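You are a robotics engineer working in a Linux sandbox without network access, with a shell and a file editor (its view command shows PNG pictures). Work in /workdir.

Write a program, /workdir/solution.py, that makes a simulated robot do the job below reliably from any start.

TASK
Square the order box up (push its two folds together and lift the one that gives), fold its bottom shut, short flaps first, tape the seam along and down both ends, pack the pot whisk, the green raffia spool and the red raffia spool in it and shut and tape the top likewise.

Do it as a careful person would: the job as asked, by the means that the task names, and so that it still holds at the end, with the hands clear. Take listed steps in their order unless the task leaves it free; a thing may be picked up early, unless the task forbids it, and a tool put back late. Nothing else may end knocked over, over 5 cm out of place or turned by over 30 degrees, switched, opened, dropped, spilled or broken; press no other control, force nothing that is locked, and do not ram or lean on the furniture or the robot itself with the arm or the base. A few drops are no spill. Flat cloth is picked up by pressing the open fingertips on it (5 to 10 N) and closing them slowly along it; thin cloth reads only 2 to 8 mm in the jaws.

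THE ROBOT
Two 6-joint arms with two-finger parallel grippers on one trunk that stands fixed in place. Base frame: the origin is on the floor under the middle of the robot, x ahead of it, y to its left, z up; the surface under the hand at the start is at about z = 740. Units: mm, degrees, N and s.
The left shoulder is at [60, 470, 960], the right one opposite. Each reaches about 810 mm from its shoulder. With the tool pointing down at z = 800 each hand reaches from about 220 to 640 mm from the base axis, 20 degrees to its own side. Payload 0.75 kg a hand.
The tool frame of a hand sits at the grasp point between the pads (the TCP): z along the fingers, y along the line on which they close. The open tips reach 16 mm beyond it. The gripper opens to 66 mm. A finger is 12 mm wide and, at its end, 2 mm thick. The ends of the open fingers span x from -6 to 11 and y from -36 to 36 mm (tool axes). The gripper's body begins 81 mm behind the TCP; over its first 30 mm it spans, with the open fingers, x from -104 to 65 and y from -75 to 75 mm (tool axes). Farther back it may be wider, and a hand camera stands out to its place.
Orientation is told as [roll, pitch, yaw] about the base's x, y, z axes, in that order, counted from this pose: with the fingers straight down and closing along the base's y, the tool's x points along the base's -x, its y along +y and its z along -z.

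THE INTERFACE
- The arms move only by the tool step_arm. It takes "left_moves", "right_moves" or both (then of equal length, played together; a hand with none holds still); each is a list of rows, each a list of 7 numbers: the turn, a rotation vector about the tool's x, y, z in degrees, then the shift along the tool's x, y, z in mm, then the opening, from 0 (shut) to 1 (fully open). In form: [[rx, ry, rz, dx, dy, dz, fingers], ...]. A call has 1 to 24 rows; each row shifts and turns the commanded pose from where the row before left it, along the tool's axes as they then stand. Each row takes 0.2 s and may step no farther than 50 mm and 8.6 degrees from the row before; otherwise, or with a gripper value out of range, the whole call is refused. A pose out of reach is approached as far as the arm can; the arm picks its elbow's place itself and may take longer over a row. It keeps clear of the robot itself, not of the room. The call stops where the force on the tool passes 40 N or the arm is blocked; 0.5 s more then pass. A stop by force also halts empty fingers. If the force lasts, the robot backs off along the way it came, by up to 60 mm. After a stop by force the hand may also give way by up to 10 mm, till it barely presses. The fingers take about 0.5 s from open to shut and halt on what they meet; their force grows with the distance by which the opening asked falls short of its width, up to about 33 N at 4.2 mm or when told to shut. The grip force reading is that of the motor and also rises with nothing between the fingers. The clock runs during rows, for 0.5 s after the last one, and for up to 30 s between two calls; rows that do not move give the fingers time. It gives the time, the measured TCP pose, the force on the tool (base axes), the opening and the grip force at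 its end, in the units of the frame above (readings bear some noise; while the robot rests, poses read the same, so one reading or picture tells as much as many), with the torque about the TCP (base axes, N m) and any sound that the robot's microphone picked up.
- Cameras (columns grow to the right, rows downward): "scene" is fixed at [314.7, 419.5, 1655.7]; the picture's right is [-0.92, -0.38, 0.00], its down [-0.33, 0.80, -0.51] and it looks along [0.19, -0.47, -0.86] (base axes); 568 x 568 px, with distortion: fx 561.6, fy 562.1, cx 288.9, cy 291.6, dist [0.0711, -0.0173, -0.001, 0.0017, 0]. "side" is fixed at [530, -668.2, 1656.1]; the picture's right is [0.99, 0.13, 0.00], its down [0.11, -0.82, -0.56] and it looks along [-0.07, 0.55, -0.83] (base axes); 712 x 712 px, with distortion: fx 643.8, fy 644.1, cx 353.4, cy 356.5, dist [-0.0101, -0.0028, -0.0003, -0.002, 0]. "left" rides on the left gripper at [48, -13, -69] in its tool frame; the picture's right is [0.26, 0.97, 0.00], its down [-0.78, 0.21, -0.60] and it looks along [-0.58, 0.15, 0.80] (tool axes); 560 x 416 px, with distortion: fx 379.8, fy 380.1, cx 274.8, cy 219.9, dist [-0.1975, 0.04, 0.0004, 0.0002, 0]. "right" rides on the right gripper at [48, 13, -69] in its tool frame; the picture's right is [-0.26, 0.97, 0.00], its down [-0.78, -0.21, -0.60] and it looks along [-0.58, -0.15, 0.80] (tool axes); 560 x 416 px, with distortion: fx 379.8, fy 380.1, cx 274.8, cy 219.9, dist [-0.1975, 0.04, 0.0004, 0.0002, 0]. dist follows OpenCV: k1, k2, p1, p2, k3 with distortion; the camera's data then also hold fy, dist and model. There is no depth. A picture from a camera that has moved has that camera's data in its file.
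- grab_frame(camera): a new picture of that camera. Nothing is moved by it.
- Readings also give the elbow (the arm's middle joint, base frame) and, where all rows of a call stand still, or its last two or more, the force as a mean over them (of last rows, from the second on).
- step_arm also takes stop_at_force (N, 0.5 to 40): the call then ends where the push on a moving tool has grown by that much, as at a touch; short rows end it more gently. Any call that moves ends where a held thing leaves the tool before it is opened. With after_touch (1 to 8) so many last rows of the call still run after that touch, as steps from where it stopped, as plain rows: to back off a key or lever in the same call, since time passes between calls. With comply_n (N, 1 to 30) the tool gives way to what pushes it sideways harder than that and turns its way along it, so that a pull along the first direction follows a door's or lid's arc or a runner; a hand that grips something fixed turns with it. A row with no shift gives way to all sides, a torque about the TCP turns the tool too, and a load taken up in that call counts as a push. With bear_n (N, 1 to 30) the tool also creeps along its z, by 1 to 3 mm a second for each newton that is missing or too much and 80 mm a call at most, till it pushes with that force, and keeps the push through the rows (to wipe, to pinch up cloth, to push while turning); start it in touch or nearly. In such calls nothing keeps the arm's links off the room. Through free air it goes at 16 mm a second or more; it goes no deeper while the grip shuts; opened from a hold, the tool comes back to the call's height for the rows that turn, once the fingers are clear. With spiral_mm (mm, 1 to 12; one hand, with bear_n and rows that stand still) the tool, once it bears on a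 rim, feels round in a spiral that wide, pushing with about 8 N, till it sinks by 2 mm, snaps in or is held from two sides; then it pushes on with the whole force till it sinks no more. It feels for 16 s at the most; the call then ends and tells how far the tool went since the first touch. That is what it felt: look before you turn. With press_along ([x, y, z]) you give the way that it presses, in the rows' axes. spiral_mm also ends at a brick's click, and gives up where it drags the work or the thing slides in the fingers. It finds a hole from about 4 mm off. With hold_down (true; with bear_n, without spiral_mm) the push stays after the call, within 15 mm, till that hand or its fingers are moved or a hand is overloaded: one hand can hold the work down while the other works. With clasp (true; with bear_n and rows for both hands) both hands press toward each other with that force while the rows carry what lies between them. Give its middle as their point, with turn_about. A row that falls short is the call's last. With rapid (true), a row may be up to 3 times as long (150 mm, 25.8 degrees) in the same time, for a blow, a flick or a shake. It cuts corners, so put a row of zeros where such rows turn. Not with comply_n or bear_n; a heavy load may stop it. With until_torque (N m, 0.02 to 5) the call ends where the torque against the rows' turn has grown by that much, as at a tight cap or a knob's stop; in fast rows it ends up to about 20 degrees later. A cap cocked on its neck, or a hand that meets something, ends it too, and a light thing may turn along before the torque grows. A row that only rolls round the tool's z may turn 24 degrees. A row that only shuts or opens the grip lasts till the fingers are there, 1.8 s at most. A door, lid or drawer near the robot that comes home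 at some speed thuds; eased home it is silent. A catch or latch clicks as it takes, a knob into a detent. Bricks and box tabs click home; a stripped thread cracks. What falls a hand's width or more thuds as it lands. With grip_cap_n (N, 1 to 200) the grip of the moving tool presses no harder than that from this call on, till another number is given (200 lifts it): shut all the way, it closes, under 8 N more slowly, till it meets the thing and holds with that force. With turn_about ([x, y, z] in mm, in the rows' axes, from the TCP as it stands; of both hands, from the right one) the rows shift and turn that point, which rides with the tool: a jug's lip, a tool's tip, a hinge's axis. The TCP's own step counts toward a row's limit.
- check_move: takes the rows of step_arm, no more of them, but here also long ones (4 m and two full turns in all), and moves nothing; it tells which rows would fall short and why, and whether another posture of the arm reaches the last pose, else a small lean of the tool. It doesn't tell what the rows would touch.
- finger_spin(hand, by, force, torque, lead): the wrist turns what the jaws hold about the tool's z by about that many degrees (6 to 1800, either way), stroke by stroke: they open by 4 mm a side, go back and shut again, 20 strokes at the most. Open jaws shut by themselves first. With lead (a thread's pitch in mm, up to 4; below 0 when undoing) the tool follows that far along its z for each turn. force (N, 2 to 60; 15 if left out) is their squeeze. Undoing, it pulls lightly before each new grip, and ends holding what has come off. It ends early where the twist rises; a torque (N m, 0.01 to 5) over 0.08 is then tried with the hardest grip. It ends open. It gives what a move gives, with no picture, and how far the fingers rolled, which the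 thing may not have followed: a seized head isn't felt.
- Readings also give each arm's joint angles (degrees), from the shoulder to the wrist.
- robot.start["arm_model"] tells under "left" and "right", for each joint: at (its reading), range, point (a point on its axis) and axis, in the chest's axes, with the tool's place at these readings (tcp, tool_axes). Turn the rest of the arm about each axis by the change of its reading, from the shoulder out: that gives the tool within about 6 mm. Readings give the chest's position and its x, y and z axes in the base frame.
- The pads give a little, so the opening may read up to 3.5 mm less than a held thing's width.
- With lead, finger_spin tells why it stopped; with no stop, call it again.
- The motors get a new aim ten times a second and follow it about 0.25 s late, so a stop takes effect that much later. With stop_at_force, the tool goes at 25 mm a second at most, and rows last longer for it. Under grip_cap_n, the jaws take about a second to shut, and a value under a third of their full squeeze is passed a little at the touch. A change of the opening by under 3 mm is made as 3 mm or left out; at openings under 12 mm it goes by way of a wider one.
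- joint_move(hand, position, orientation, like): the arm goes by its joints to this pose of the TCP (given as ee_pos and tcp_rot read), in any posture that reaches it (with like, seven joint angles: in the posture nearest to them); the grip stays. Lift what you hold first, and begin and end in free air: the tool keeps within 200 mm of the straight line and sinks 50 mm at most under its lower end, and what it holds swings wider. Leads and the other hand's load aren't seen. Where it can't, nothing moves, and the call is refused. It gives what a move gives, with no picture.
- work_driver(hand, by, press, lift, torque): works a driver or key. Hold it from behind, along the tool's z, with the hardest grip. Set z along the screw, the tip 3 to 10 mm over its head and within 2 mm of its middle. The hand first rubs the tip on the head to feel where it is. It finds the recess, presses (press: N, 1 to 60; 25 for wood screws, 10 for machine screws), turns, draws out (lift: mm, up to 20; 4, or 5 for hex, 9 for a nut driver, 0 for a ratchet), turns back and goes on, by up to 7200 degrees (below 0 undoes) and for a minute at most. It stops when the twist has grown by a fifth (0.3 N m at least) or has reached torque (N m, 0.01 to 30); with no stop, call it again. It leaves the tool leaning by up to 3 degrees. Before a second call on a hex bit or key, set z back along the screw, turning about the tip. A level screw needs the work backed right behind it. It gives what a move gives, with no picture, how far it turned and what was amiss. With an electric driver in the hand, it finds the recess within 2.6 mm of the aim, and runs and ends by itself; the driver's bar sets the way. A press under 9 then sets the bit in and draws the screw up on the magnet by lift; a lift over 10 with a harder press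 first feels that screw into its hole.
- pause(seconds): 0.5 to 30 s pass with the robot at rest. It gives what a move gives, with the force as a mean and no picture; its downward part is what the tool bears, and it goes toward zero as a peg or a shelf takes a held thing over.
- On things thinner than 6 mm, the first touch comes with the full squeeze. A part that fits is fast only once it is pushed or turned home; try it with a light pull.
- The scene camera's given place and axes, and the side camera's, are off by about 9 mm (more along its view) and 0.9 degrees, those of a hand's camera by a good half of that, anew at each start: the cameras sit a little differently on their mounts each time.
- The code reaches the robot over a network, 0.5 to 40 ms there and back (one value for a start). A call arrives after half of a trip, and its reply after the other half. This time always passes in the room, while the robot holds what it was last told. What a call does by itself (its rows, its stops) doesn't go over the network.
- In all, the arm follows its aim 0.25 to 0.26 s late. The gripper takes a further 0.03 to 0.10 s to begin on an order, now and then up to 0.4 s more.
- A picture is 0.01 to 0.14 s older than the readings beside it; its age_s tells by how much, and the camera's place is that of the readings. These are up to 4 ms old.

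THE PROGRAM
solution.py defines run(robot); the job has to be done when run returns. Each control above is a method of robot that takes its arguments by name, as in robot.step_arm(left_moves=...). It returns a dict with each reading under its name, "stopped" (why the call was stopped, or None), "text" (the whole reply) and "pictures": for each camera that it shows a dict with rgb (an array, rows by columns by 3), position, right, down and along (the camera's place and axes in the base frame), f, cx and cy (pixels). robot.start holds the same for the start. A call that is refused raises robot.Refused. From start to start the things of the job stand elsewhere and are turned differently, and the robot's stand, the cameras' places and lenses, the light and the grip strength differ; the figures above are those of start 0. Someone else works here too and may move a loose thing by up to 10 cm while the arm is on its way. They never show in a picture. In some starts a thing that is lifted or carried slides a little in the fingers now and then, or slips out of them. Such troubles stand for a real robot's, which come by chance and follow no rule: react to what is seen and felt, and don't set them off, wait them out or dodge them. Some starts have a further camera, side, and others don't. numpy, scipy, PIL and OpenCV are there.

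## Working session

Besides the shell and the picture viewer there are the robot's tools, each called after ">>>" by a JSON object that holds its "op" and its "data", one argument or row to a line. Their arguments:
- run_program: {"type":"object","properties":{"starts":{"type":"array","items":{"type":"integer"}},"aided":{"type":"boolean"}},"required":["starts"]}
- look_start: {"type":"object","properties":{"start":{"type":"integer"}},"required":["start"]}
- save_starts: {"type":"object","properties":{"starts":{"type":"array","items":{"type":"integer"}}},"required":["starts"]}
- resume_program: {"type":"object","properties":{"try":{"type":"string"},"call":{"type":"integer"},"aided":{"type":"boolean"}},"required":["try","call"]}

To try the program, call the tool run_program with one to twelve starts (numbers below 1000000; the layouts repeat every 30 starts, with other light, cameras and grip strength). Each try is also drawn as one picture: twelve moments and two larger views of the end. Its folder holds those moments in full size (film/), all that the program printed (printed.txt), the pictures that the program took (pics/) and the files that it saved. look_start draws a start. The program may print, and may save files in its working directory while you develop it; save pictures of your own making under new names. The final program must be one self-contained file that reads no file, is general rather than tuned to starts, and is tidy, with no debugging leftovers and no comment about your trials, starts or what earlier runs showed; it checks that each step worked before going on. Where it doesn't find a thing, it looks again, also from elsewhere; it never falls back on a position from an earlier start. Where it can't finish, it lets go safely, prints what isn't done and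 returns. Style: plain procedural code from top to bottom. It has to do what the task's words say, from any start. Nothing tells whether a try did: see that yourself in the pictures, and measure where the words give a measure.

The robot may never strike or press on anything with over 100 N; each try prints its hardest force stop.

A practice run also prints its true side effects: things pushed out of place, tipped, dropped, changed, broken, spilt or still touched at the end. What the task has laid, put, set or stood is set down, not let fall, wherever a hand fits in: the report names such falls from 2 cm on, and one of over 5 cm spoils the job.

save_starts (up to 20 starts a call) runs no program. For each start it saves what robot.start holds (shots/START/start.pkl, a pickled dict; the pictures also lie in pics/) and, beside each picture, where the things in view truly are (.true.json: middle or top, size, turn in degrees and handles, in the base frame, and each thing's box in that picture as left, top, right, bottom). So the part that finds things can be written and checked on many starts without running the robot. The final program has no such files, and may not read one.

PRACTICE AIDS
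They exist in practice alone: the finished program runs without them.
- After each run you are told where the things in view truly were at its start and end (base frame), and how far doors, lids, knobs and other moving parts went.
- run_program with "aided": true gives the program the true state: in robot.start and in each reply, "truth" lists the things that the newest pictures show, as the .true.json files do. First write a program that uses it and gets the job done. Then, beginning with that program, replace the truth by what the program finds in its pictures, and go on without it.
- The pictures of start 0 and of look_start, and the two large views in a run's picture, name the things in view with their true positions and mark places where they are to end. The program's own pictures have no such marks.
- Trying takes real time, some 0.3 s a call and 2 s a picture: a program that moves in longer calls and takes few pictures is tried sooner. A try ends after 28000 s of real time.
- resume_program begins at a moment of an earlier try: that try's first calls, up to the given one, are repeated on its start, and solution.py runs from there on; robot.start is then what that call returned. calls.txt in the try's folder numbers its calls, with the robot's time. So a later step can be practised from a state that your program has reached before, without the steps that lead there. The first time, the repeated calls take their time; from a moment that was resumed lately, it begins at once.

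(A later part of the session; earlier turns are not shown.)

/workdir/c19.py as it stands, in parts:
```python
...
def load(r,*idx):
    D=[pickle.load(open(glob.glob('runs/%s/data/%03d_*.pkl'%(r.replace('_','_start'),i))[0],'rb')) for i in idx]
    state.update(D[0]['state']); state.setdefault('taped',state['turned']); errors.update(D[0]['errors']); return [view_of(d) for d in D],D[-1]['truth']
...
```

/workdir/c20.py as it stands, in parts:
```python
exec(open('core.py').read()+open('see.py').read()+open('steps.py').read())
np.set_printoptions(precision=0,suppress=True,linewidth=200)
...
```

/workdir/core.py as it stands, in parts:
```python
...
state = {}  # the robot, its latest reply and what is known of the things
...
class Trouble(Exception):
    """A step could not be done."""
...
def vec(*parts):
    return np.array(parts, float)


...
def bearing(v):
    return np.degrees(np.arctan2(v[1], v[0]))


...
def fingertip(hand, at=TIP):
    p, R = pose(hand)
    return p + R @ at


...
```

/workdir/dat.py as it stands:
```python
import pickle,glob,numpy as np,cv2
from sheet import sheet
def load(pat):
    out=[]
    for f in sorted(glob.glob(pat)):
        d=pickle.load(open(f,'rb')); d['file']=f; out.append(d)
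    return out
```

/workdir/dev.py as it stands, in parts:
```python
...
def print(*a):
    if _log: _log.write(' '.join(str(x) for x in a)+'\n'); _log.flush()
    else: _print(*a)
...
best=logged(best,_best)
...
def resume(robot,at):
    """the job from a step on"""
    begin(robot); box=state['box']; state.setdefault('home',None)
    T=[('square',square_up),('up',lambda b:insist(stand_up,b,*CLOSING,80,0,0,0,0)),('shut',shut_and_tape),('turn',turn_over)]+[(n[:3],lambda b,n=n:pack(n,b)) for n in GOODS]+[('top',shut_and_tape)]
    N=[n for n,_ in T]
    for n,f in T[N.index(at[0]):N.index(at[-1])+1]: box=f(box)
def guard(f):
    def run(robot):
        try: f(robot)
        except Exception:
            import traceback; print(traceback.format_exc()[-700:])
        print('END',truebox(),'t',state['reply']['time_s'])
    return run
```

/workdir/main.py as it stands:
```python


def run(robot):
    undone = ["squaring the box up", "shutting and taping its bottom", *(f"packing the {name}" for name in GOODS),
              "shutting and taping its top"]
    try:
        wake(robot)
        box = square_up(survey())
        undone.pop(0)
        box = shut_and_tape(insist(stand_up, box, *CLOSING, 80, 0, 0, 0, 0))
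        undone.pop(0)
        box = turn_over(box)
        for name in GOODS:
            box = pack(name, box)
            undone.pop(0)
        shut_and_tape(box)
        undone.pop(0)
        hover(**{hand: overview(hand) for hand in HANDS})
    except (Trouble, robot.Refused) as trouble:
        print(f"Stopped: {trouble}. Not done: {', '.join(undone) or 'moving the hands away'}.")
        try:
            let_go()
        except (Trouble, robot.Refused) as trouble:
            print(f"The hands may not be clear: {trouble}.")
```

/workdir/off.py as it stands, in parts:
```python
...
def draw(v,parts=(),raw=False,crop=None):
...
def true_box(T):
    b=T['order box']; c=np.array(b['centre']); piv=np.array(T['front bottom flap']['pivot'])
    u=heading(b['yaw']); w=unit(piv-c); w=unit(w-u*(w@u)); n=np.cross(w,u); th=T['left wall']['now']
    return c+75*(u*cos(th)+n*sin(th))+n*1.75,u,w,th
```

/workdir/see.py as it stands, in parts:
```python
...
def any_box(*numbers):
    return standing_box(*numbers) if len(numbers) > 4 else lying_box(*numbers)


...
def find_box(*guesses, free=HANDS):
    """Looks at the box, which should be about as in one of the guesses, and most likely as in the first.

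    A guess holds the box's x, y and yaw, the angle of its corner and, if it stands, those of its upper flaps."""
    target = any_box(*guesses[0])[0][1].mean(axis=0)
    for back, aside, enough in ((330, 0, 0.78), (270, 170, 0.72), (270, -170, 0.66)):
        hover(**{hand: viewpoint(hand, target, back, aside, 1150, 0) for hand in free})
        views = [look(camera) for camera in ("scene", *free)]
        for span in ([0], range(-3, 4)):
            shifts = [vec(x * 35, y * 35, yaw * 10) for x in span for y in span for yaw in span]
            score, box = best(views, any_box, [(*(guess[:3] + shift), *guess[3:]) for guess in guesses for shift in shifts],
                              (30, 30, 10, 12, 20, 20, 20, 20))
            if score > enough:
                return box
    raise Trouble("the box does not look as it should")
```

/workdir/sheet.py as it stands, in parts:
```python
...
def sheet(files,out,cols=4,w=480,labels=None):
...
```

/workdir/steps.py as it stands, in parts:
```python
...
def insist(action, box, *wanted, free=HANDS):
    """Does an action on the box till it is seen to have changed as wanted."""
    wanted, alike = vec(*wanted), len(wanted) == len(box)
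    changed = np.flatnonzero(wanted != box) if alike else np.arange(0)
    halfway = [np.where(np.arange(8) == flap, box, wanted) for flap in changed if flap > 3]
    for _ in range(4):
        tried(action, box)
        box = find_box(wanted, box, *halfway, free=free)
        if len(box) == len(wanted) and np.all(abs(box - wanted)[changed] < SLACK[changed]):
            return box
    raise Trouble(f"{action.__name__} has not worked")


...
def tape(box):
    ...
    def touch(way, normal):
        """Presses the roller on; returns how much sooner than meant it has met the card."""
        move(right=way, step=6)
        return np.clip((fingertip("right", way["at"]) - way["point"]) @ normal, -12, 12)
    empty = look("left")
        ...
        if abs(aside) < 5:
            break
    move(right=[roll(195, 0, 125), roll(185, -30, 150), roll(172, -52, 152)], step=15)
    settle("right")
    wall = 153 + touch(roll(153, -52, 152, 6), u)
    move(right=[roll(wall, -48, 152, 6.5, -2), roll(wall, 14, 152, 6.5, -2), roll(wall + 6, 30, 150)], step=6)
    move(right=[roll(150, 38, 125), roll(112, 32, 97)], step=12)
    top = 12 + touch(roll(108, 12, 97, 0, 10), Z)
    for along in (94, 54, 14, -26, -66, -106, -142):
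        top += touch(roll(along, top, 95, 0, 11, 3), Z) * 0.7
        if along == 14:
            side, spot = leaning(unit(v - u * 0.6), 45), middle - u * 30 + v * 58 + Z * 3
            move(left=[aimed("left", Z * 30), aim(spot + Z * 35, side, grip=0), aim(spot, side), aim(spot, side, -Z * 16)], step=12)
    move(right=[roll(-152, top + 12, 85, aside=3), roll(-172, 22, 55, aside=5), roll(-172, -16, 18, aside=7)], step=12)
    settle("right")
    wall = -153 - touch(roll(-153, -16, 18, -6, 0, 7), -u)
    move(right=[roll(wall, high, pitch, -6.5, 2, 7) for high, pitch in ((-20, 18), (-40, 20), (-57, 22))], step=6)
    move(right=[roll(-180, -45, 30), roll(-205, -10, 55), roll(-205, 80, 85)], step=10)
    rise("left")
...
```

```bash
cd /workdir; ./L 190 | grep -v 'heard: rip' | sed 's/yaw //; s/ top .*//; s/ th 8. bot 9. 9.//' | tail -42; ./V 4 390 082_0:261,262:r 083_1:$(ls runs/083_start1/data | tail -2 | cut -c1-3 | paste -sd,):r
```

```text
083_start1

resumed 076_start1/state/317.5.pkl fold_shorts 0.6
  #178 l e[-10 -2 -2] F[0 -4 20] w66 q[61 35 64 15 52 -27] | r e[-0 -1 -1] F[3 1 -5] w66 q[48 -29 131 16 34 83] T[388 -143 876] -50 wz 100 90 90
go@181 #181 [386 -153 -52 79 89 91 90 60] 0.82 T[388 -143 876] -50 90 90
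#189 reach_for tape  0.78 [556 -409 348] err [-3 2]
  #197  plan [257 -88 40] e [-2 -1 3] true [263 -99 47] uns [7 -10 4] rel [49 -0] c [-2 1] w22 [389 -143 876] -50 90 90
  #199  plan [199 -31 30] e [-2 2 0] true [204 -40 34] uns [7 -10 3] rel [49 0] c [-1 1] w22
#201 roller_offset [-41 29]
  #203  plan [199 -31 30] e [1 -1 -1] true [208 -26 34] uns [8 6 5] rel [49 -0] c [-2 -4] w22 [389 -143 876] -50 90 90
#204 roller_offset [-25 30]
  #206  plan [172 -5 -52] e [3 -2 1] true [186 -2 -46] uns [11 5 5] rel [49 0] c [-5 -3] w22
  #209  plan [153 -5 -52] e [-12 1 -6] true [152 0 -54] uns [11 4 3] rel [49 0] c [-3 -2] w22  ripx1
  #211  plan [147 -5 30] e [-3 1 -5] true [156 -2 25] uns [12 1 -1] rel [48 2] c [-3 -2] w22  rip, ripx1
  #213  plan [112 -3 32] e [-7 3 -2] true [116 4 35] uns [11 4 5] rel [48 1] c [-2 -3] w22
  #215  plan [108 -3 12] e [-1 -3 -7] true [117 -3 12] uns [10 3 6] rel [48 -0] c [-3 -1] w22
  #217  plan [94 0 6] e [-2 -1 -2] true [97 -2 11] uns [5 -1 7] rel [47 -1] c [-3 -1] w22  ripx1
  #219  plan [54 1 5] e [-1 -1 -1] true [60 -2 10] uns [7 -3 7] rel [46 -0] c [-3 -0] w22  ripx1
  #221  plan [14 3 4] e [-1 -0 -0] true [17 -1 11] uns [5 -3 8] rel [46 -1] c [-3 -0] w22  ripx1
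  #223  plan [14 3 4] e [-3 -0 -0] true [18 -2 11] uns [7 -4 7] rel [46 -1] c [-5 -0] w22 [390 -142 876] -50 90 90
  #225  plan [-26 4 4] e [-3 -1 -0] true [-23 -1 11] uns [6 -4 8] rel [46 -1] c [-3 -0] w22  ripx1
  #227  plan [-66 5 4] e [-4 2 0] true [-64 3 11] uns [5 -4 7] rel [46 -2] c [-5 0] w22  ripx1
  #229  plan [-106 6 4] e [-3 2 -0] true [-102 5 11] uns [6 -3 8] rel [46 -2] c [-7 0] w22  ripx1
  #231  plan [-142 7 3] e [-14 -5 -8] true [-151 -1 3] uns [5 -4 8] rel [46 -1] c [-3 1] w22  ripx1
  #234  plan [-172 12 -16] e [-6 -0 -9] true [-172 4 -25] uns [6 -8 -0] rel [46 -2] c [6 -5] w22
  #238  plan [-152 14 -16] e [5 0 -4] true [-153 5 -23] uns [-6 -9 -3] rel [45 -3] c [0 -4] w22 [396 -150 876] -49 90 90
  #240  plan [-147 14 -56] e [3 -1 -5] true [-154 3 -66] uns [-10 -10 -4] rel [44 -3] c [-3 -3] w22 [397 -152 876] -49 90 90
   #241 tape:1185 heard: snap
  #243  plan [-205 10 80] e [6 1 -7] true [-206 5 79] uns [-7 -6 5] rel [46 -1] c [-3 -0] w22  snapx1
  #245  plan [-205 10 80] e [6 0 -7] true [-207 4 79] uns [-8 -7 5] rel [46 -1] c [-1 -0] w22
  #247  plan [144 -137 50] e [5 -6 -5] true [143 -149 52] uns [-5 -6 6] rel [46 -0] c [-1 -0] w22
#257 recognise tape  0.35 [615 -438 130] err [55 -26]
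home [560.0, -412.0, 769.0] -12.0
go@263 #263 [389 -149 -49 89 89 91 94 89] 0.88 T[397 -152 876] -49 90 90
#266 tape_shades min 0.21 med 0.49 nan 0 [43 44 47 49 50 51 52 51 51 51 51 50 50 50 49 33 29 25 22 21]
#267 tape_shades min 0.17 med 0.47 nan 0 [54 55 54 54 53 52 51 50 48 47 46 46 46 45 45 28 24 22 19 17]
True
END T[397 -152 876] -49 wz 100 90 90
```

View /workdir/v/a.png

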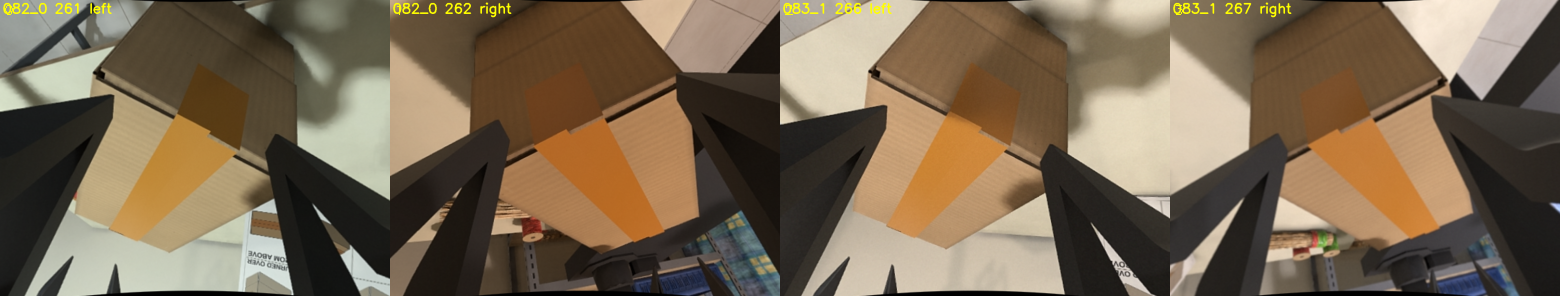

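```bash
cd /workdir; cat off.py c19.py; for s in 1 3; do ./L 130 076_start$s | grep -E "^(seat|fold|shut)" | head -8; done
```

```text
# offline harness: exec core+see and feed pickles
import sys,time
from dat import *
exec(open('/workdir/core.py').read()+open('/workdir/see.py').read())
np.set_printoptions(precision=1,suppress=True,linewidth=200)
def reset():
    state.update(table={},taped=False)
    for k in errors: errors[k]=errors[k]*0
def view_of(d):
    global call,reading
    call=lambda *a,**k:{'pictures':{d['name']:d['cam']}}
    reading=lambda h:d['read'][h] if 'read' in d else (*d['pose'][h],d['q'][h])
    v=look(d['name']); v['d']=d; return v
PAL=np.uint8([[0,0,0],[200,200,200],[80,130,170],[0,0,255],[0,200,0],[0,150,255]])
def draw(v,parts=(),raw=False,crop=None):
    if raw:
        c=v['d']['cam']; K=np.array([[c['f'],0,c['cx']],[0,c['fy'],c['cy']],[0,0,1]])
        im=cv2.remap(c['rgb'][...,::-1].copy(),*cv2.initUndistortRectifyMap(K,c['dist'],None,v['lens'],v['colours'].shape[::-1],cv2.CV_32FC1),1)
    else:
        im=PAL[v['colours']]; o=np.int32(v["outline"][v["outline"][:,2]>0]); im[o[:,1],o[:,0]]=(255,0,255)
    k=2; im=cv2.resize(im,None,fx=k,fy=k,interpolation=cv2.INTER_CUBIC if raw else cv2.INTER_NEAREST); S=silhouettes(v,parts)
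    for _,p in S: cv2.polylines(im,[np.int32((p*k+(k-1)/2)*16)],True,(255,255,0),1,cv2.LINE_AA,4)
    if crop is not None and S:
        P=np.vstack([p for _,p in S])*k; c=(P.min(0)+P.max(0))/2; r=np.ptp(P,axis=0).max()/2+crop
        im=cv2.getRectSubPix(im,(int(min(2*r,1400)),)*2,(float(c[0]),float(c[1])))
    return im
def true_box(T):
    b=T['order box']; c=np.array(b['centre']); piv=np.array(T['front bottom flap']['pivot'])
    u=heading(b['yaw']); w=unit(piv-c); w=unit(w-u*(w@u)); n=np.cross(w,u); th=T['left wall']['now']
    return c+75*(u*cos(th)+n*sin(th))+n*1.75,u,w,th
from off import *
import glob
def load(r,*idx):
    D=[pickle.load(open(glob.glob('runs/%s/data/%03d_*.pkl'%(r.replace('_','_start'),i))[0],'rb')) for i in idx]
    state.update(D[0]['state']); state.setdefault('taped',state['turned']); errors.update(D[0]['errors']); return [view_of(d) for d in D],D[-1]['truth']
if __name__=='__main__':
  for r in('071_3','069_7'):
    fs=sorted(glob.glob('runs/%s/data/*_scene.pkl'%r.replace('_','_start')))
    for f in fs:
        d=pickle.load(open(f,'rb')); n=int(f.split('/')[-1][:3])
        if not d['tag'].endswith(('seat','fold_shorts','spread')): continue
        V,T=load(r,n,n+1,n+2); C,u,w,th=true_box(T); e='top' if state['turned'] else 'bottom'; fl=[T['order box %s %s flap'%(k,e)]['now'] if 'order box %s %s flap'%(k,e) in T else T['%s %s flap'%(k,e)]['now'] for k in('left','right','front','back')]
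        s,b=best(V,any_box,[(*C[:2],bearing(u),th,*fl)],(30,30,10,12,20,20,20,20)); print(r,n,d['tag'],fl,b,'%.2f'%s)
        for k in(4,5): print('   ',k,[('%d:%.3f'%(a,match(V,any_box(*np.where(np.arange(8)==k,a,b))))) for a in(0,30,50,70,90)])
seat@156 #156 [381 -147 -50 91 -4 0 -1 7] 0.85 T[391 -149 876] -50 th 92 bot 0 0 0 0 top -1 0 0 1
fold_shorts@170 #170 [378 -144 -51 89 90 90 3 6] 0.81 T[387 -145 876] -51 th 87 bot 103 103 0 0 top -1 0 0 1
fold_longs@180 #180 [386 -139 -52 90 90 90 90 87] 0.83 T[392 -139 876] -51 th 88 bot 92 93 90 90 top -1 0 2 0
shut_and_tape@242 #242 [385 -136 -51 90 90 90 95 105] 0.88 T[393 -137 876] -51 th 88 bot 92 93 90 90 top -1 0 1 0
fold_longs@259 #259 [387 -137 -51 90 90 90 90 106] 0.85 T[394 -138 876] -51 th 88 bot 92 93 90 90 top -1 0 1 0
shut_and_tape@324 #324 [387 -136 -51 90 90 90 95 106] 0.88 T[394 -137 876] -51 th 88 bot 92 93 90 90 top -1 0 1 0
fold_longs@341 #341 [387 -138 -51 90 90 90 90 105] 0.85 T[394 -139 876] -51 th 88 bot 92 93 90 90 top -1 0 1 0
shut_and_tape@404 #404 [387 -135 -51 90 90 90 95 109] 0.88 T[394 -136 876] -51 th 88 bot 92 93 90 90 top -1 0 0 0
seat@166 #166 [383 -150 -48 90 2 1 -1 5] 0.79 T[382 -146 876] -47 th 90 bot 0 0 0 0 top 0 0 1 0
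fold_shorts@180 #180 [382 -151 -48 88 90 90 -1 3] 0.79 T[382 -147 876] -47 th 88 bot 92 93 0 0 top 0 0 1 1
fold_longs@191 #191 [389 -147 -48 87 90 90 90 102] 0.89 T[387 -142 876] -46 th 88 bot 92 93 90 90 top 0 0 1 0
shut_and_tape@250 #250 [388 -144 -47 87 90 90 89 105] 0.91 T[387 -139 876] -46 th 88 bot 92 93 90 90 top 0 0 1 1
fold_longs@266 #266 [388 -145 -48 87 90 90 90 98] 0.90 T[387 -140 876] -46 th 88 bot 92 93 90 90 top 0 0 1 0
shut_and_tape@324 #324 [353 -109 -48 87 80 90 90 104] 0.91 T[352 -104 876] -47 th 87 bot 92 93 90 90 top 0 0 1 0
fold_longs@338 #338 [355 -112 -49 87 80 90 86 105] 0.89 T[352 -107 876] -47 th 87 bot 92 93 90 90 top 0 0 2 -1
```

```bash
cd /workdir; cat > c21.py <<'E'
from c19 import *
np.set_printoptions(precision=0)
ims=[]
for r,n,prev in (('083_1',180,(378,-144,-51,89)),('082_0',174,(385,-154,-48,89)),('081_0',174,(385,-154,-48,89)),('076_1',179,(378,-144,-51,89)),('076_3',190,(382,-151,-48,88))):
    V,T=load(r,n,n+1); T={('order box '+k if k!='order box' and False else k):v for k,v in T.items()}; C,u,w,th=true_box(T); out=[]
    for sp in ((30,30,10,12,20,20,20,20),(30,30,10,1,1,1,1,1),(15,15,5,1,1,1,1,1)):
        s,b=best(V,any_box,[(*prev,90,90,90,90)],sp); out.append('%s %.2f'%(np.r_[b[:2]-C[:2],b[2]-bearing(u),b[3]],s))
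    print(r,*out)
    if r in('083_1','082_0'): ims+=[draw(v,any_box(*b),True,60) for v in V]
sheet(ims,'v/a.png',4,390)
E
python3 c21.py
```

```text
083_1 [-3. -8. -2. 80.] 0.82 [-7.  0. -1. 89.] 0.82 [-7.  0. -1. 89.] 0.82
082_0 [ 3. -1. -0. 87.] 0.88 [ 3. -1. -0. 88.] 0.88 [ 3. -1. -0. 88.] 0.88
081_0 [ 3.  1. -0. 87.] 0.88 [ 4.  1. -0. 88.] 0.88 [ 3.  0. -0. 88.] 0.88
076_1 [  1. -12.  -1.  78.] 0.82 [-7. -0. -1. 89.] 0.83 [-7. -0. -1. 89.] 0.83
076_3 [ 2. -4. -1. 88.] 0.90 [ 1. -3. -1. 88.] 0.90 [ 2. -4. -2. 88.] 0.90
```

View /workdir/v/a.png

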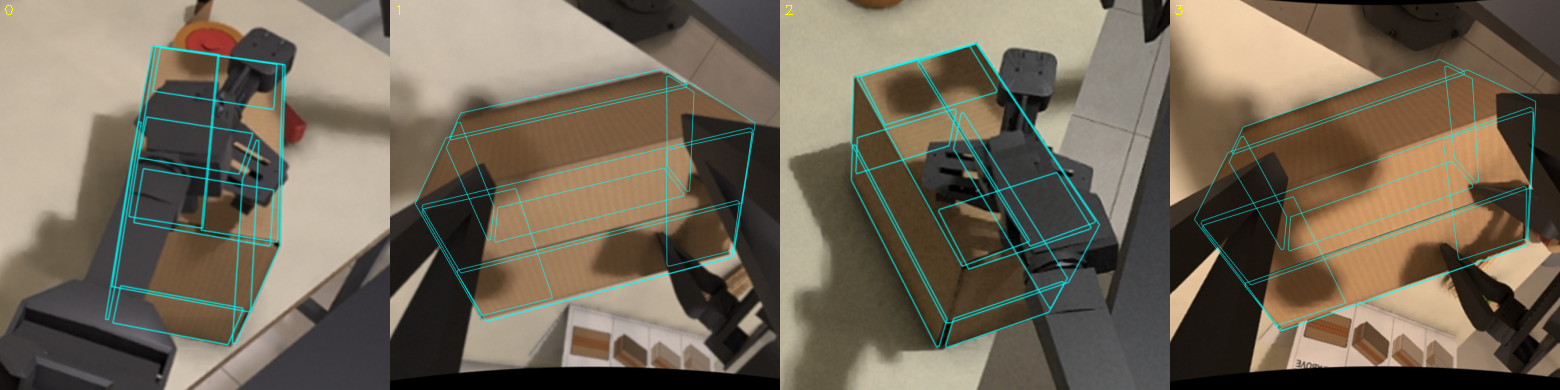

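```bash
cd /workdir; python3 - <<'E'
s=open('see.py').read()
s=s.replace('''    target = any_box(*guesses[0])[0][1].mean(axis=0)
''','''    target, shut = any_box(*guesses[0])[0][1].mean(axis=0), vec(*guesses[0][4:]) > 80
    spread = (30, 30, 10, 2 if state["taped"] or shut.any() else 12, *[2 if shut.all() else 20] * 4)
''').replace('''[(*(guess[:3] + shift), *guess[3:]) for guess in guesses for shift in shifts],
                              (30, 30, 10, 12, 20, 20, 20, 20))''','''[(*(guess[:3] + shift), *guess[3:]) for guess in guesses for shift in shifts], spread)''')
open('see.py','w').write(s)
s=open('steps.py').read()
s=s.replace('''        return np.clip((fingertip("right", way["at"]) - way["point"]) @ normal, -12, 12)''','''        miss = fingertip("right", way["at"]) - way["point"]
        if np.linalg.norm(miss) > 35:
            raise Trouble("the roller does not run as it should")
        return np.clip(miss @ normal, -12, 12)''')
s=s.replace("for along in (94, 54, 14, -26, -66, -106, -142):","for along in (70, 20, -40, -95, -140):").replace("if along == 14:","if along == 20:")
s=s.replace('''    changed = np.flatnonzero(wanted != box) if alike else np.arange(0)
    halfway = [np.where(np.arange(8) == flap, box, wanted) for flap in changed if flap > 3]''','''    changed = np.flatnonzero(wanted != box) if alike else np.arange(0)
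    halfway = [np.where(np.arange(8) == flap, box, wanted) for flap in changed if flap > 3]''')
open('steps.py','w').write(s)
E
cat > e1.py <<'E'
for k in('shove','tip_over','spread','fold_longs','fold_shorts'): TRACE[k]=('scene',)
run=guard(lambda r:resume(r,('turn','top')))
E
./mk see.py steps.py main.py dev.py e1.py
```

```text
(no output)
```

>>> {"op": "resume_program", "data": {
  "try": "082_start0",
  "call": 258,
  "aided": true
}}

```text
start 0: the program ran to its end; ended at 1006 s after 277 calls; force stops 11, the hardest at 44 N; side effects: order gun is still touched; picture: runs/084_start0/film.png
truly, at the start (base frame, mm): order box middle [511.0, -188.0, 742.0], turned -96.0 degrees; pot whisk middle [432.0, 15.0, 764.0], turned -86.0 degrees; order box inside top [457.0, -182.0, 818.0], turned -96.0 degrees; green raffia spool middle [552.0, 115.0, 768.0], turned -164.0 degrees; red raffia spool middle [372.0, 189.0, 768.0], turned 163.0 degrees; order box left bottom flap middle [423.0, -116.0, 748.0], turned to 0.0 degrees (shut 90.0, open 0.0); order box back bottom flap middle [397.0, -327.0, 751.0], turned to 0.0 degrees (shut 90.0, open 0.0); order box front bottom flap middle [413.0, -178.0, 742.0], turned to 0.0 degrees (shut 90.0, open 0.0); order box right bottom flap middle [394.0, -389.0, 744.0], turned to -0.0 degrees (shut 90.0, open 0.0); order box back wall middle [495.0, -337.0, 751.0], turned to 178.0 degrees (shut 90.0, open 0.0); order box left wall middle [518.0, -126.0, 748.0], turned to 2.0 degrees (shut 90.0, open 0.0); order box right wall middle [488.0, -400.0, 744.0], turned to 2.0 degrees (shut 90.0, open 0.0); order box back top flap middle [593.0, -348.0, 751.0], turned to 0.0 degrees (shut 90.0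, open 0.0); order box front top flap middle [609.0, -199.0, 742.0], turned to 0.0 degrees (shut 90.0, open 0.0); order box left top flap middle [612.0, -136.0, 748.0], turned to 0.0 degrees (shut 90.0, open 0.0); order box right top flap middle [583.0, -410.0, 744.0], turned to -0.0 degrees (shut 90.0, open 0.0)
truly, at the end (base frame, mm): order box middle [527.0, 43.0, 802.0], turned -78.0 degrees; pot whisk middle [455.0, 22.0, 771.0], turned -166.0 degrees; order box inside top [452.0, 26.0, 748.0], turned -78.0 degrees; green raffia spool middle [491.0, 77.0, 773.0], turned -135.0 degrees; red raffia spool middle [506.0, 10.0, 772.0], turned -155.0 degrees; order box front top flap middle [500.0, 37.0, 889.0], turned to 47.0 degrees (shut 90.0, open 0.0); red tape gun middle [342.0, 181.0, 938.0], turned 16.0 degrees; order box left top flap middle [433.0, 123.0, 860.0], turned to 88.6 degrees (shut 90.0, open 0.0); order box back top flap middle [377.0, 4.0, 901.0], turned to -3.2 degrees (shut 90.0, open 0.0); order box left wall middle [423.0, 159.0, 802.0], turned to 87.6 degrees (shut 90.0, open 0.0); order box right top flap middle [473.0, -76.0, 860.0], turned to 89.3 degrees (shut 90.0, open 0.0); order box front bottom flap middle [490.0, 35.0, 742.0], turned to 90.0 degrees (shut 90.0, open 0.0); order box back wall middle [379.0, 4.0, 802.0], turned to 92.4 degrees (shut 90.0, open 0.0); order box left bottom flap middle [433.0, 123.0, 745.0], turned to 89.7 degrees (shut 90.0, open 0.0); order box back bottom flap middle [416.0, 12.0, 742.0], turned to 90.0 degrees (shut 90.0, open 0.0); order box right wall middle [483.0, -113.0, 802.0], turned to 87.6 degrees (shut 90.0, open 0.0)
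truly, parts that move: order box left bottom flap turns from 90 (shut) to 0 (open) degrees: 0 at the start, 0 to 93.1 on the way, 89.7 at the end; order box back bottom flap turns from 90 (shut) to 0 (open) degrees: 0 at the start, -0.1 to 90.4 on the way, 90 at the end; order box front bottom flap turns from 90 (shut) to 0 (open) degrees: 0 at the start, 0 to 90.4 on the way, 90 at the end; order box right bottom flap turns from 90 (shut) to 0 (open) degrees: -0 at the start, -0 to 93.1 on the way, 89.7 at the end; order box back wall turns from 90 (shut) to 0 (open) degrees: 178 at the start, 90.8 to 178 on the way, 92.4 at the end; order box left wall turns from 90 (shut) to 0 (open) degrees: 2 at the start, 2 to 89.2 on the way, 87.6 at the end; order box right wall turns from 90 (shut) to 0 (open) degrees: 2 at the start, 2 to 89.2 on the way, 87.6 at the end; order box back top flap turns from 90 (shut) to 0 (open) degrees: 0 at the start, -61.4 to 44.2 on the way, -3.2 at the end
```

```bash
cd /workdir; ./L 170 | grep -v 'heard: rip' | sed 's/yaw //; s/ q\[[^]]*\]//g; s/wz 100 //' | head -100
```

```text
084_start0

resumed 082_start0/state/446.6.pkl go 0.6
 shove:1242 l e[-2 -1 1] F[-3 12 -3] w66 | r e[3 -4 1] F[-18 -1 -7] w66
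  #260  T[382 -152 876] -45 th 88 bot 92 92 90 90 top 0 0 0 0
 shove:1243 l e[-1 0 -2] F[-2 9 2] w66 | r e[0 -2 -2] F[-19 -0 3] w66
  #262  T[382 -152 876] -45 th 88 bot 92 92 90 90 top 0 0 0 0
 shove:1244 l e[-3 -1 -1] F[-10 18 1] w66 | r e[-0 -5 -3] F[14 -7 -1] w66
  #264  T[383 -159 876] -43 th 88 bot 92 92 90 90 top 0 0 0 0
 shove:1245 l e[-2 -1 -4] F[11 -10 -4] w66 | r e[4 -2 1] F[2 -1 -5] w66
  #267  T[399 -144 876] -85 th 88 bot 92 92 90 90 top 0 0 0 0
shove@270 #271 [401 -143 -85 89 90 90 86 82] 0.90 T[399 -144 876] -85 th 88 bot 92 92 90 90 top 0 0 0 0
 tip_over:1254 l e[-3 -1 2] F[0 -1 4] w0 | r e[4 -3 2] F[1 0 5] w0
  #273  T[399 -144 876] -85 th 88 bot 92 92 90 90 top 0 0 0 0
 tip_over:1255 l e[-1 -1 -1] F[2 -2 4] w0 | r e[2 -1 1] F[-6 1 5] w0
  #275  T[399 -144 876] -85 th 88 bot 92 92 90 90 top 0 0 0 0
 tip_over:1257 l e[4 0 0] F[-9 23 8] w0 | r e[1 -2 -0] F[2 -16 2] w0
  #278  T[402 -148 876] -85 th 88 bot 92 92 90 90 top 0 0 0 0
 tip_over:1258 l e[-1 -2 -0] F[-9 18 6] w0 | r e[2 -2 -3] F[-7 -13 4] w0
  #280  T[451 -148 845] -88 wz 3 th 88 bot 90 91 90 90 top 0 0 0 0
 tip_over:1260 l e[-0 -0 -8] F[9 -6 -10] w0 | r e[-0 0 -5] F[-2 2 -2] w0
  #282  T[452 -145 818] -88 wz 0 th 88 bot 90 91 90 90 top 0 0 0 1
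 tip_over:1261 l e[-0 -1 -2] F[2 -1 -6] w0 | r e[1 -1 -6] F[3 -1 -5] w0
  #284  T[452 -145 818] -88 wz 0 th 88 bot 90 91 90 90 top 0 0 0 1
tip_over@288 #288 [453 -145 -88 92] 0.90 T[452 -145 818] -88 wz 0 th 88 bot 90 91 90 90 top 0 0 0 1
stand_up@299 #299 [349 -69 -88 93 5 1 1 -3] 0.84 T[346 -69 802] -88 wz -100 th 88 bot 90 90 90 90 top 0 0 -6 1
 spread:1273 l e[2 -2 -6] F[-7 13 -4] w0 | r e[2 -1 -6] F[-8 -6 -4] w0
  #301  T[346 -69 802] -88 wz -100 th 88 bot 90 90 90 90 top 0 0 -6 1
 spread:1274 l e[-2 -0 -2] F[1 -1 4] w0 | r e[-1 -2 -7] F[1 0 5] w0
  #303  T[346 -69 802] -88 wz -100 th 88 bot 90 90 90 90 top 0 0 -6 1
 spread:1275 l e[30 2 18] F[6 1 21] w0 | r e[-12 8 -6] F[-4 0 12] w0
  #305  T[345 -62 802] -87 wz -100 th 88 bot 90 90 90 90 top 0 0 -105 -54
 spread:1277 l e[-2 -0 -3] F[-6 11 -1] w0 | r e[0 -1 -10] F[12 8 -1] w0
  #308  T[324 -67 802] -89 wz -100 th 88 bot 89 89 90 90 top 0 0 -59 -30
spread@312 #312 [326 -67 -89 92 4 1 -30 -63] 0.88 T[324 -67 802] -89 wz -100 th 88 bot 89 89 90 90 top 0 0 -59 -30
pack@315 #315 [327 -67 -89 92 3 0 -30 -61] 0.88 T[324 -67 802] -89 wz -100 th 88 bot 89 89 90 90 top 0 0 -59 -30
#323 reach_for pot w 0.59 [457 163 179] err [1 2]
   CLOSE 6 row 11/12 [289 -126 1177] find_box:684
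pack@336 #336 [326 -68 -89 92 4 0 -29 -62] 0.84 T[324 -67 802] -89 wz -100 th 88 bot 89 89 90 90 top 0 0 -59 -30
#346 reach_for green 0.77 [556 254] err [-1 2]
pack@356 #356 [327 -68 -89 92 3 0 -30 -62] 0.82 T[324 -67 802] -89 wz -100 th 88 bot 89 89 90 90 top 0 0 -59 -30
#365 reach_for red r 0.87 [377 253] err [-2 2]
seat@387 #387 [388 -153 -48 92 2 0 -26 -61] 0.79 T[386 -153 802] -49 wz -100 th 88 bot 89 89 90 90 top -1 0 -59 -30
 fold_shorts:1005 l e[-1 -4 4] F[-6 12 -6] w0 | r e[1 4 1] F[-17 -4 -10] w0
  #389  T[386 -153 802] -49 wz -100 th 88 bot 89 89 90 90 top -1 0 -59 -30
 fold_shorts:1006 l e[-2 -3 2] F[-0 -1 6] w0 | r e[1 2 1] F[-0 -0 3] w0
  #391  T[386 -153 802] -49 wz -100 th 88 bot 89 89 90 90 top -1 0 -59 -30
 fold_shorts:1008 l e[5 -2 3] F[1 3 3] w0 | r e[-3 3 2] F[-2 11 14] w0
  #396  T[386 -153 802] -49 wz -100 th 88 bot 89 89 90 90 top 146 149 -59 -30
 fold_shorts:1011 l e[1 -0 -3] F[8 -15 0] w0 | r e[3 0 1] F[-16 -4 -3] w0
  #399  T[390 -157 802] -48 wz -100 th 88 bot 89 89 90 90 top 87 89 -59 -30
fold_shorts@403 #403 [391 -156 -48 93 90 90 -26 -61] 0.83 T[390 -157 802] -48 wz -100 th 88 bot 89 89 90 90 top 87 89 -59 -30
 fold_longs:1029 l e[2 1 0] F[-14 14 -7] w66 | r e[1 -1 2] F[6 3 3] w66
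  #405  T[390 -157 802] -48 wz -100 th 88 bot 89 89 90 90 top 87 89 -59 -30
 fold_longs:1030 l e[2 0 1] F[1 -1 4] w66 | r e[1 -2 2] F[0 0 3] w66
  #407  T[390 -157 802] -48 wz -100 th 88 bot 89 89 90 90 top 87 89 -59 -30
   #412 fold_longs:1032 stopped in row 3 (right hand): the force on the tool passed its limit at 40 N ;
   #413 fold_longs:1032 stopped in row 10 (right hand): the force on the tool passed its limit at 40 N ;
   #414 fold_longs:1032 stopped in row 17 (right hand): the force on the tool passed its limit at 44 N ;
fold_longs: an arm is blocked
fold_longs@419 #419 [406 -146 -49 92 90 90 90 90] 0.85 T[403 -144 802] -50 wz -100 th 88 bot 89 89 90 90 top 87 89 6 14
#429 reach_for tape  0.79 [616 -585 26] err [8 6]
#438 roller_offset [-27  31]
tape: the roller does not run as it should
shut_and_tape@464 #464 [439 23 -88 92 90 90 90 90] 0.81 T[437 23 802] -88 wz -100 th 88 bot 89 89 90 90 top 88 89 42 8
 fold_longs:1029 l e[-4 -0 10] F[-17 9 -5] w66 | r e[4 -0 1] F[-2 -11 -2] w66
  #466  T[437 23 802] -88 wz -100 th 88 bot 89 89 90 90 top 88 89 42 8
 fold_longs:1030 l e[1 -5 15] F[-2 2 3] w66 | r e[3 -2 -4] F[2 12 -4] w66
  #470  T[437 23 802] -88 wz -100 th 88 bot 89 89 90 90 top 88 89 42 8
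   #475 fold_longs:1032 stopped in row 5 (right hand): the force on the tool passed its limit at 40 N ;
   #476 fold_longs:1032 stopped in row 19 (right hand): the force on the tool passed its limit at 40 N ;
 fold_longs:1032 l e[-1 -1 3] F[7 -3 4] w66 | r e[6 7 45] F[-5 -9 34] w66
  #479  T[452 33 802] -79 wz -100 th 88 bot 89 89 90 90 top 88 89 59 14
 fold_longs:1034 l e[-13 -3 -2] F[1 -1 20] w65 | r e[6 7 45] F[-5 -10 34] w66
  #481  T[452 33 802] -79 wz -100 th 88 bot 89 89 90 90 top 90 90 90 14
   CLOSE 8 row 27/56 [394 84 1039] fold_longs:1037
 fold_longs:1037 r e[-4 -1 15] F[-3 -14 -4] w66
  #485  T[452 33 802] -79 wz -100 th 88 bot 89 89 90 90 top 90 90 90 -2
fold_longs@488 #488 [452 33 -79 93 90 90 90 90] 0.82 T[452 33 802] -79 wz -100 th 88 bot 89 89 90 90 top 90 90 90 -2
#496 reach_for tape  0.79 [618 -583 28] err [7 6]
#508 roller_offset [-32 32]
#511 roller_offset [-29 30]
   #530 tape:1188 stopped in row 9 (right hand): the force on the tool passed its limit at 40 N ;
   #531 tape:1188 stopped in row 10 (right hand): the force on the tool passed its limit at 40 N ;
   #532 tape:1188 stopped in row 15 (right hand): the force on the tool passed its limit at 40 N ;
tape: an arm is blocked
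   #533 let_go:766 stopped in row 3 (right hand): the force on the tool passed its limit at 40 N ;
   #534 let_go:766 stopped in row 4 (right hand): the force on the tool passed its limit at 40 N ;
   #535 let_go:766 stopped in row 5 (right hand): the force on the tool passed its limit at 40 N ;
^^^^^
  File "solution.py", line 1220, in shut_and_tape
    laid = tried(take_gun) and tried(tape, box)
                               ~~~~~^^^^^^^^^^^
  File "solution.py", line 783, in tried
    let_go()
    ~~~~~~^^
  File "solution.py", line 766, in let_go
    move(**{hand: above(aimed(hand), 1200 if hand == "right" and holding(hand) else ALOFT) for hand in HANDS})
    ~~~~^^^^^^^^^^^^^^^^^^^^^^^^^^^^^^^^^^^^^^^^^^^^^^^^^^^^^^^^^^^^^^^^^^^^^^^^^^^^^^^^^^^^^^^^^^^^^^^^^^^^^^
  File "solution.py", line 1433, in wrapped
```

```bash
cd /workdir; ./V 3 520 084_0:407,418,419,470,479,481:r; grep -E "fold_longs:103[0-4]" runs/084_start0/log.txt | cut -c1-200
```

```text
 fold_longs:1030 l e[2 0 1] F[1 -1 4] w66 q[46 39 67 23 47 -44] | r e[1 -2 2] F[0 0 3] w66 q[39 -21 157 88 17 0]
   #412 fold_longs:1032 stopped in row 3 (right hand): the force on the tool passed its limit at 40 N ; 
   #413 fold_longs:1032 stopped in row 10 (right hand): the force on the tool passed its limit at 40 N ; 
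   #414 fold_longs:1032 stopped in row 17 (right hand): the force on the tool passed its limit at 44 N ; 
 fold_longs:1030 l e[1 -5 15] F[-2 2 3] w66 q[27 54 38 35 75 -94] | r e[3 -2 -4] F[2 12 -4] w66 q[80 32 87 -55 47 -164]
   #475 fold_longs:1032 stopped in row 5 (right hand): the force on the tool passed its limit at 40 N ; 
   #476 fold_longs:1032 stopped in row 19 (right hand): the force on the tool passed its limit at 40 N ; 
 fold_longs:1032 l e[-1 -1 3] F[7 -3 4] w66 q[30 46 52 33 82 -93] | r e[6 7 45] F[-5 -9 34] w66 q[69 38 78 -57 38 -171]
 fold_longs:1034 l e[-13 -3 -2] F[1 -1 20] w65 q[34 38 73 34 71 -99] | r e[6 7 45] F[-5 -10 34] w66 q[69 38 78 -57 38 -171]
```

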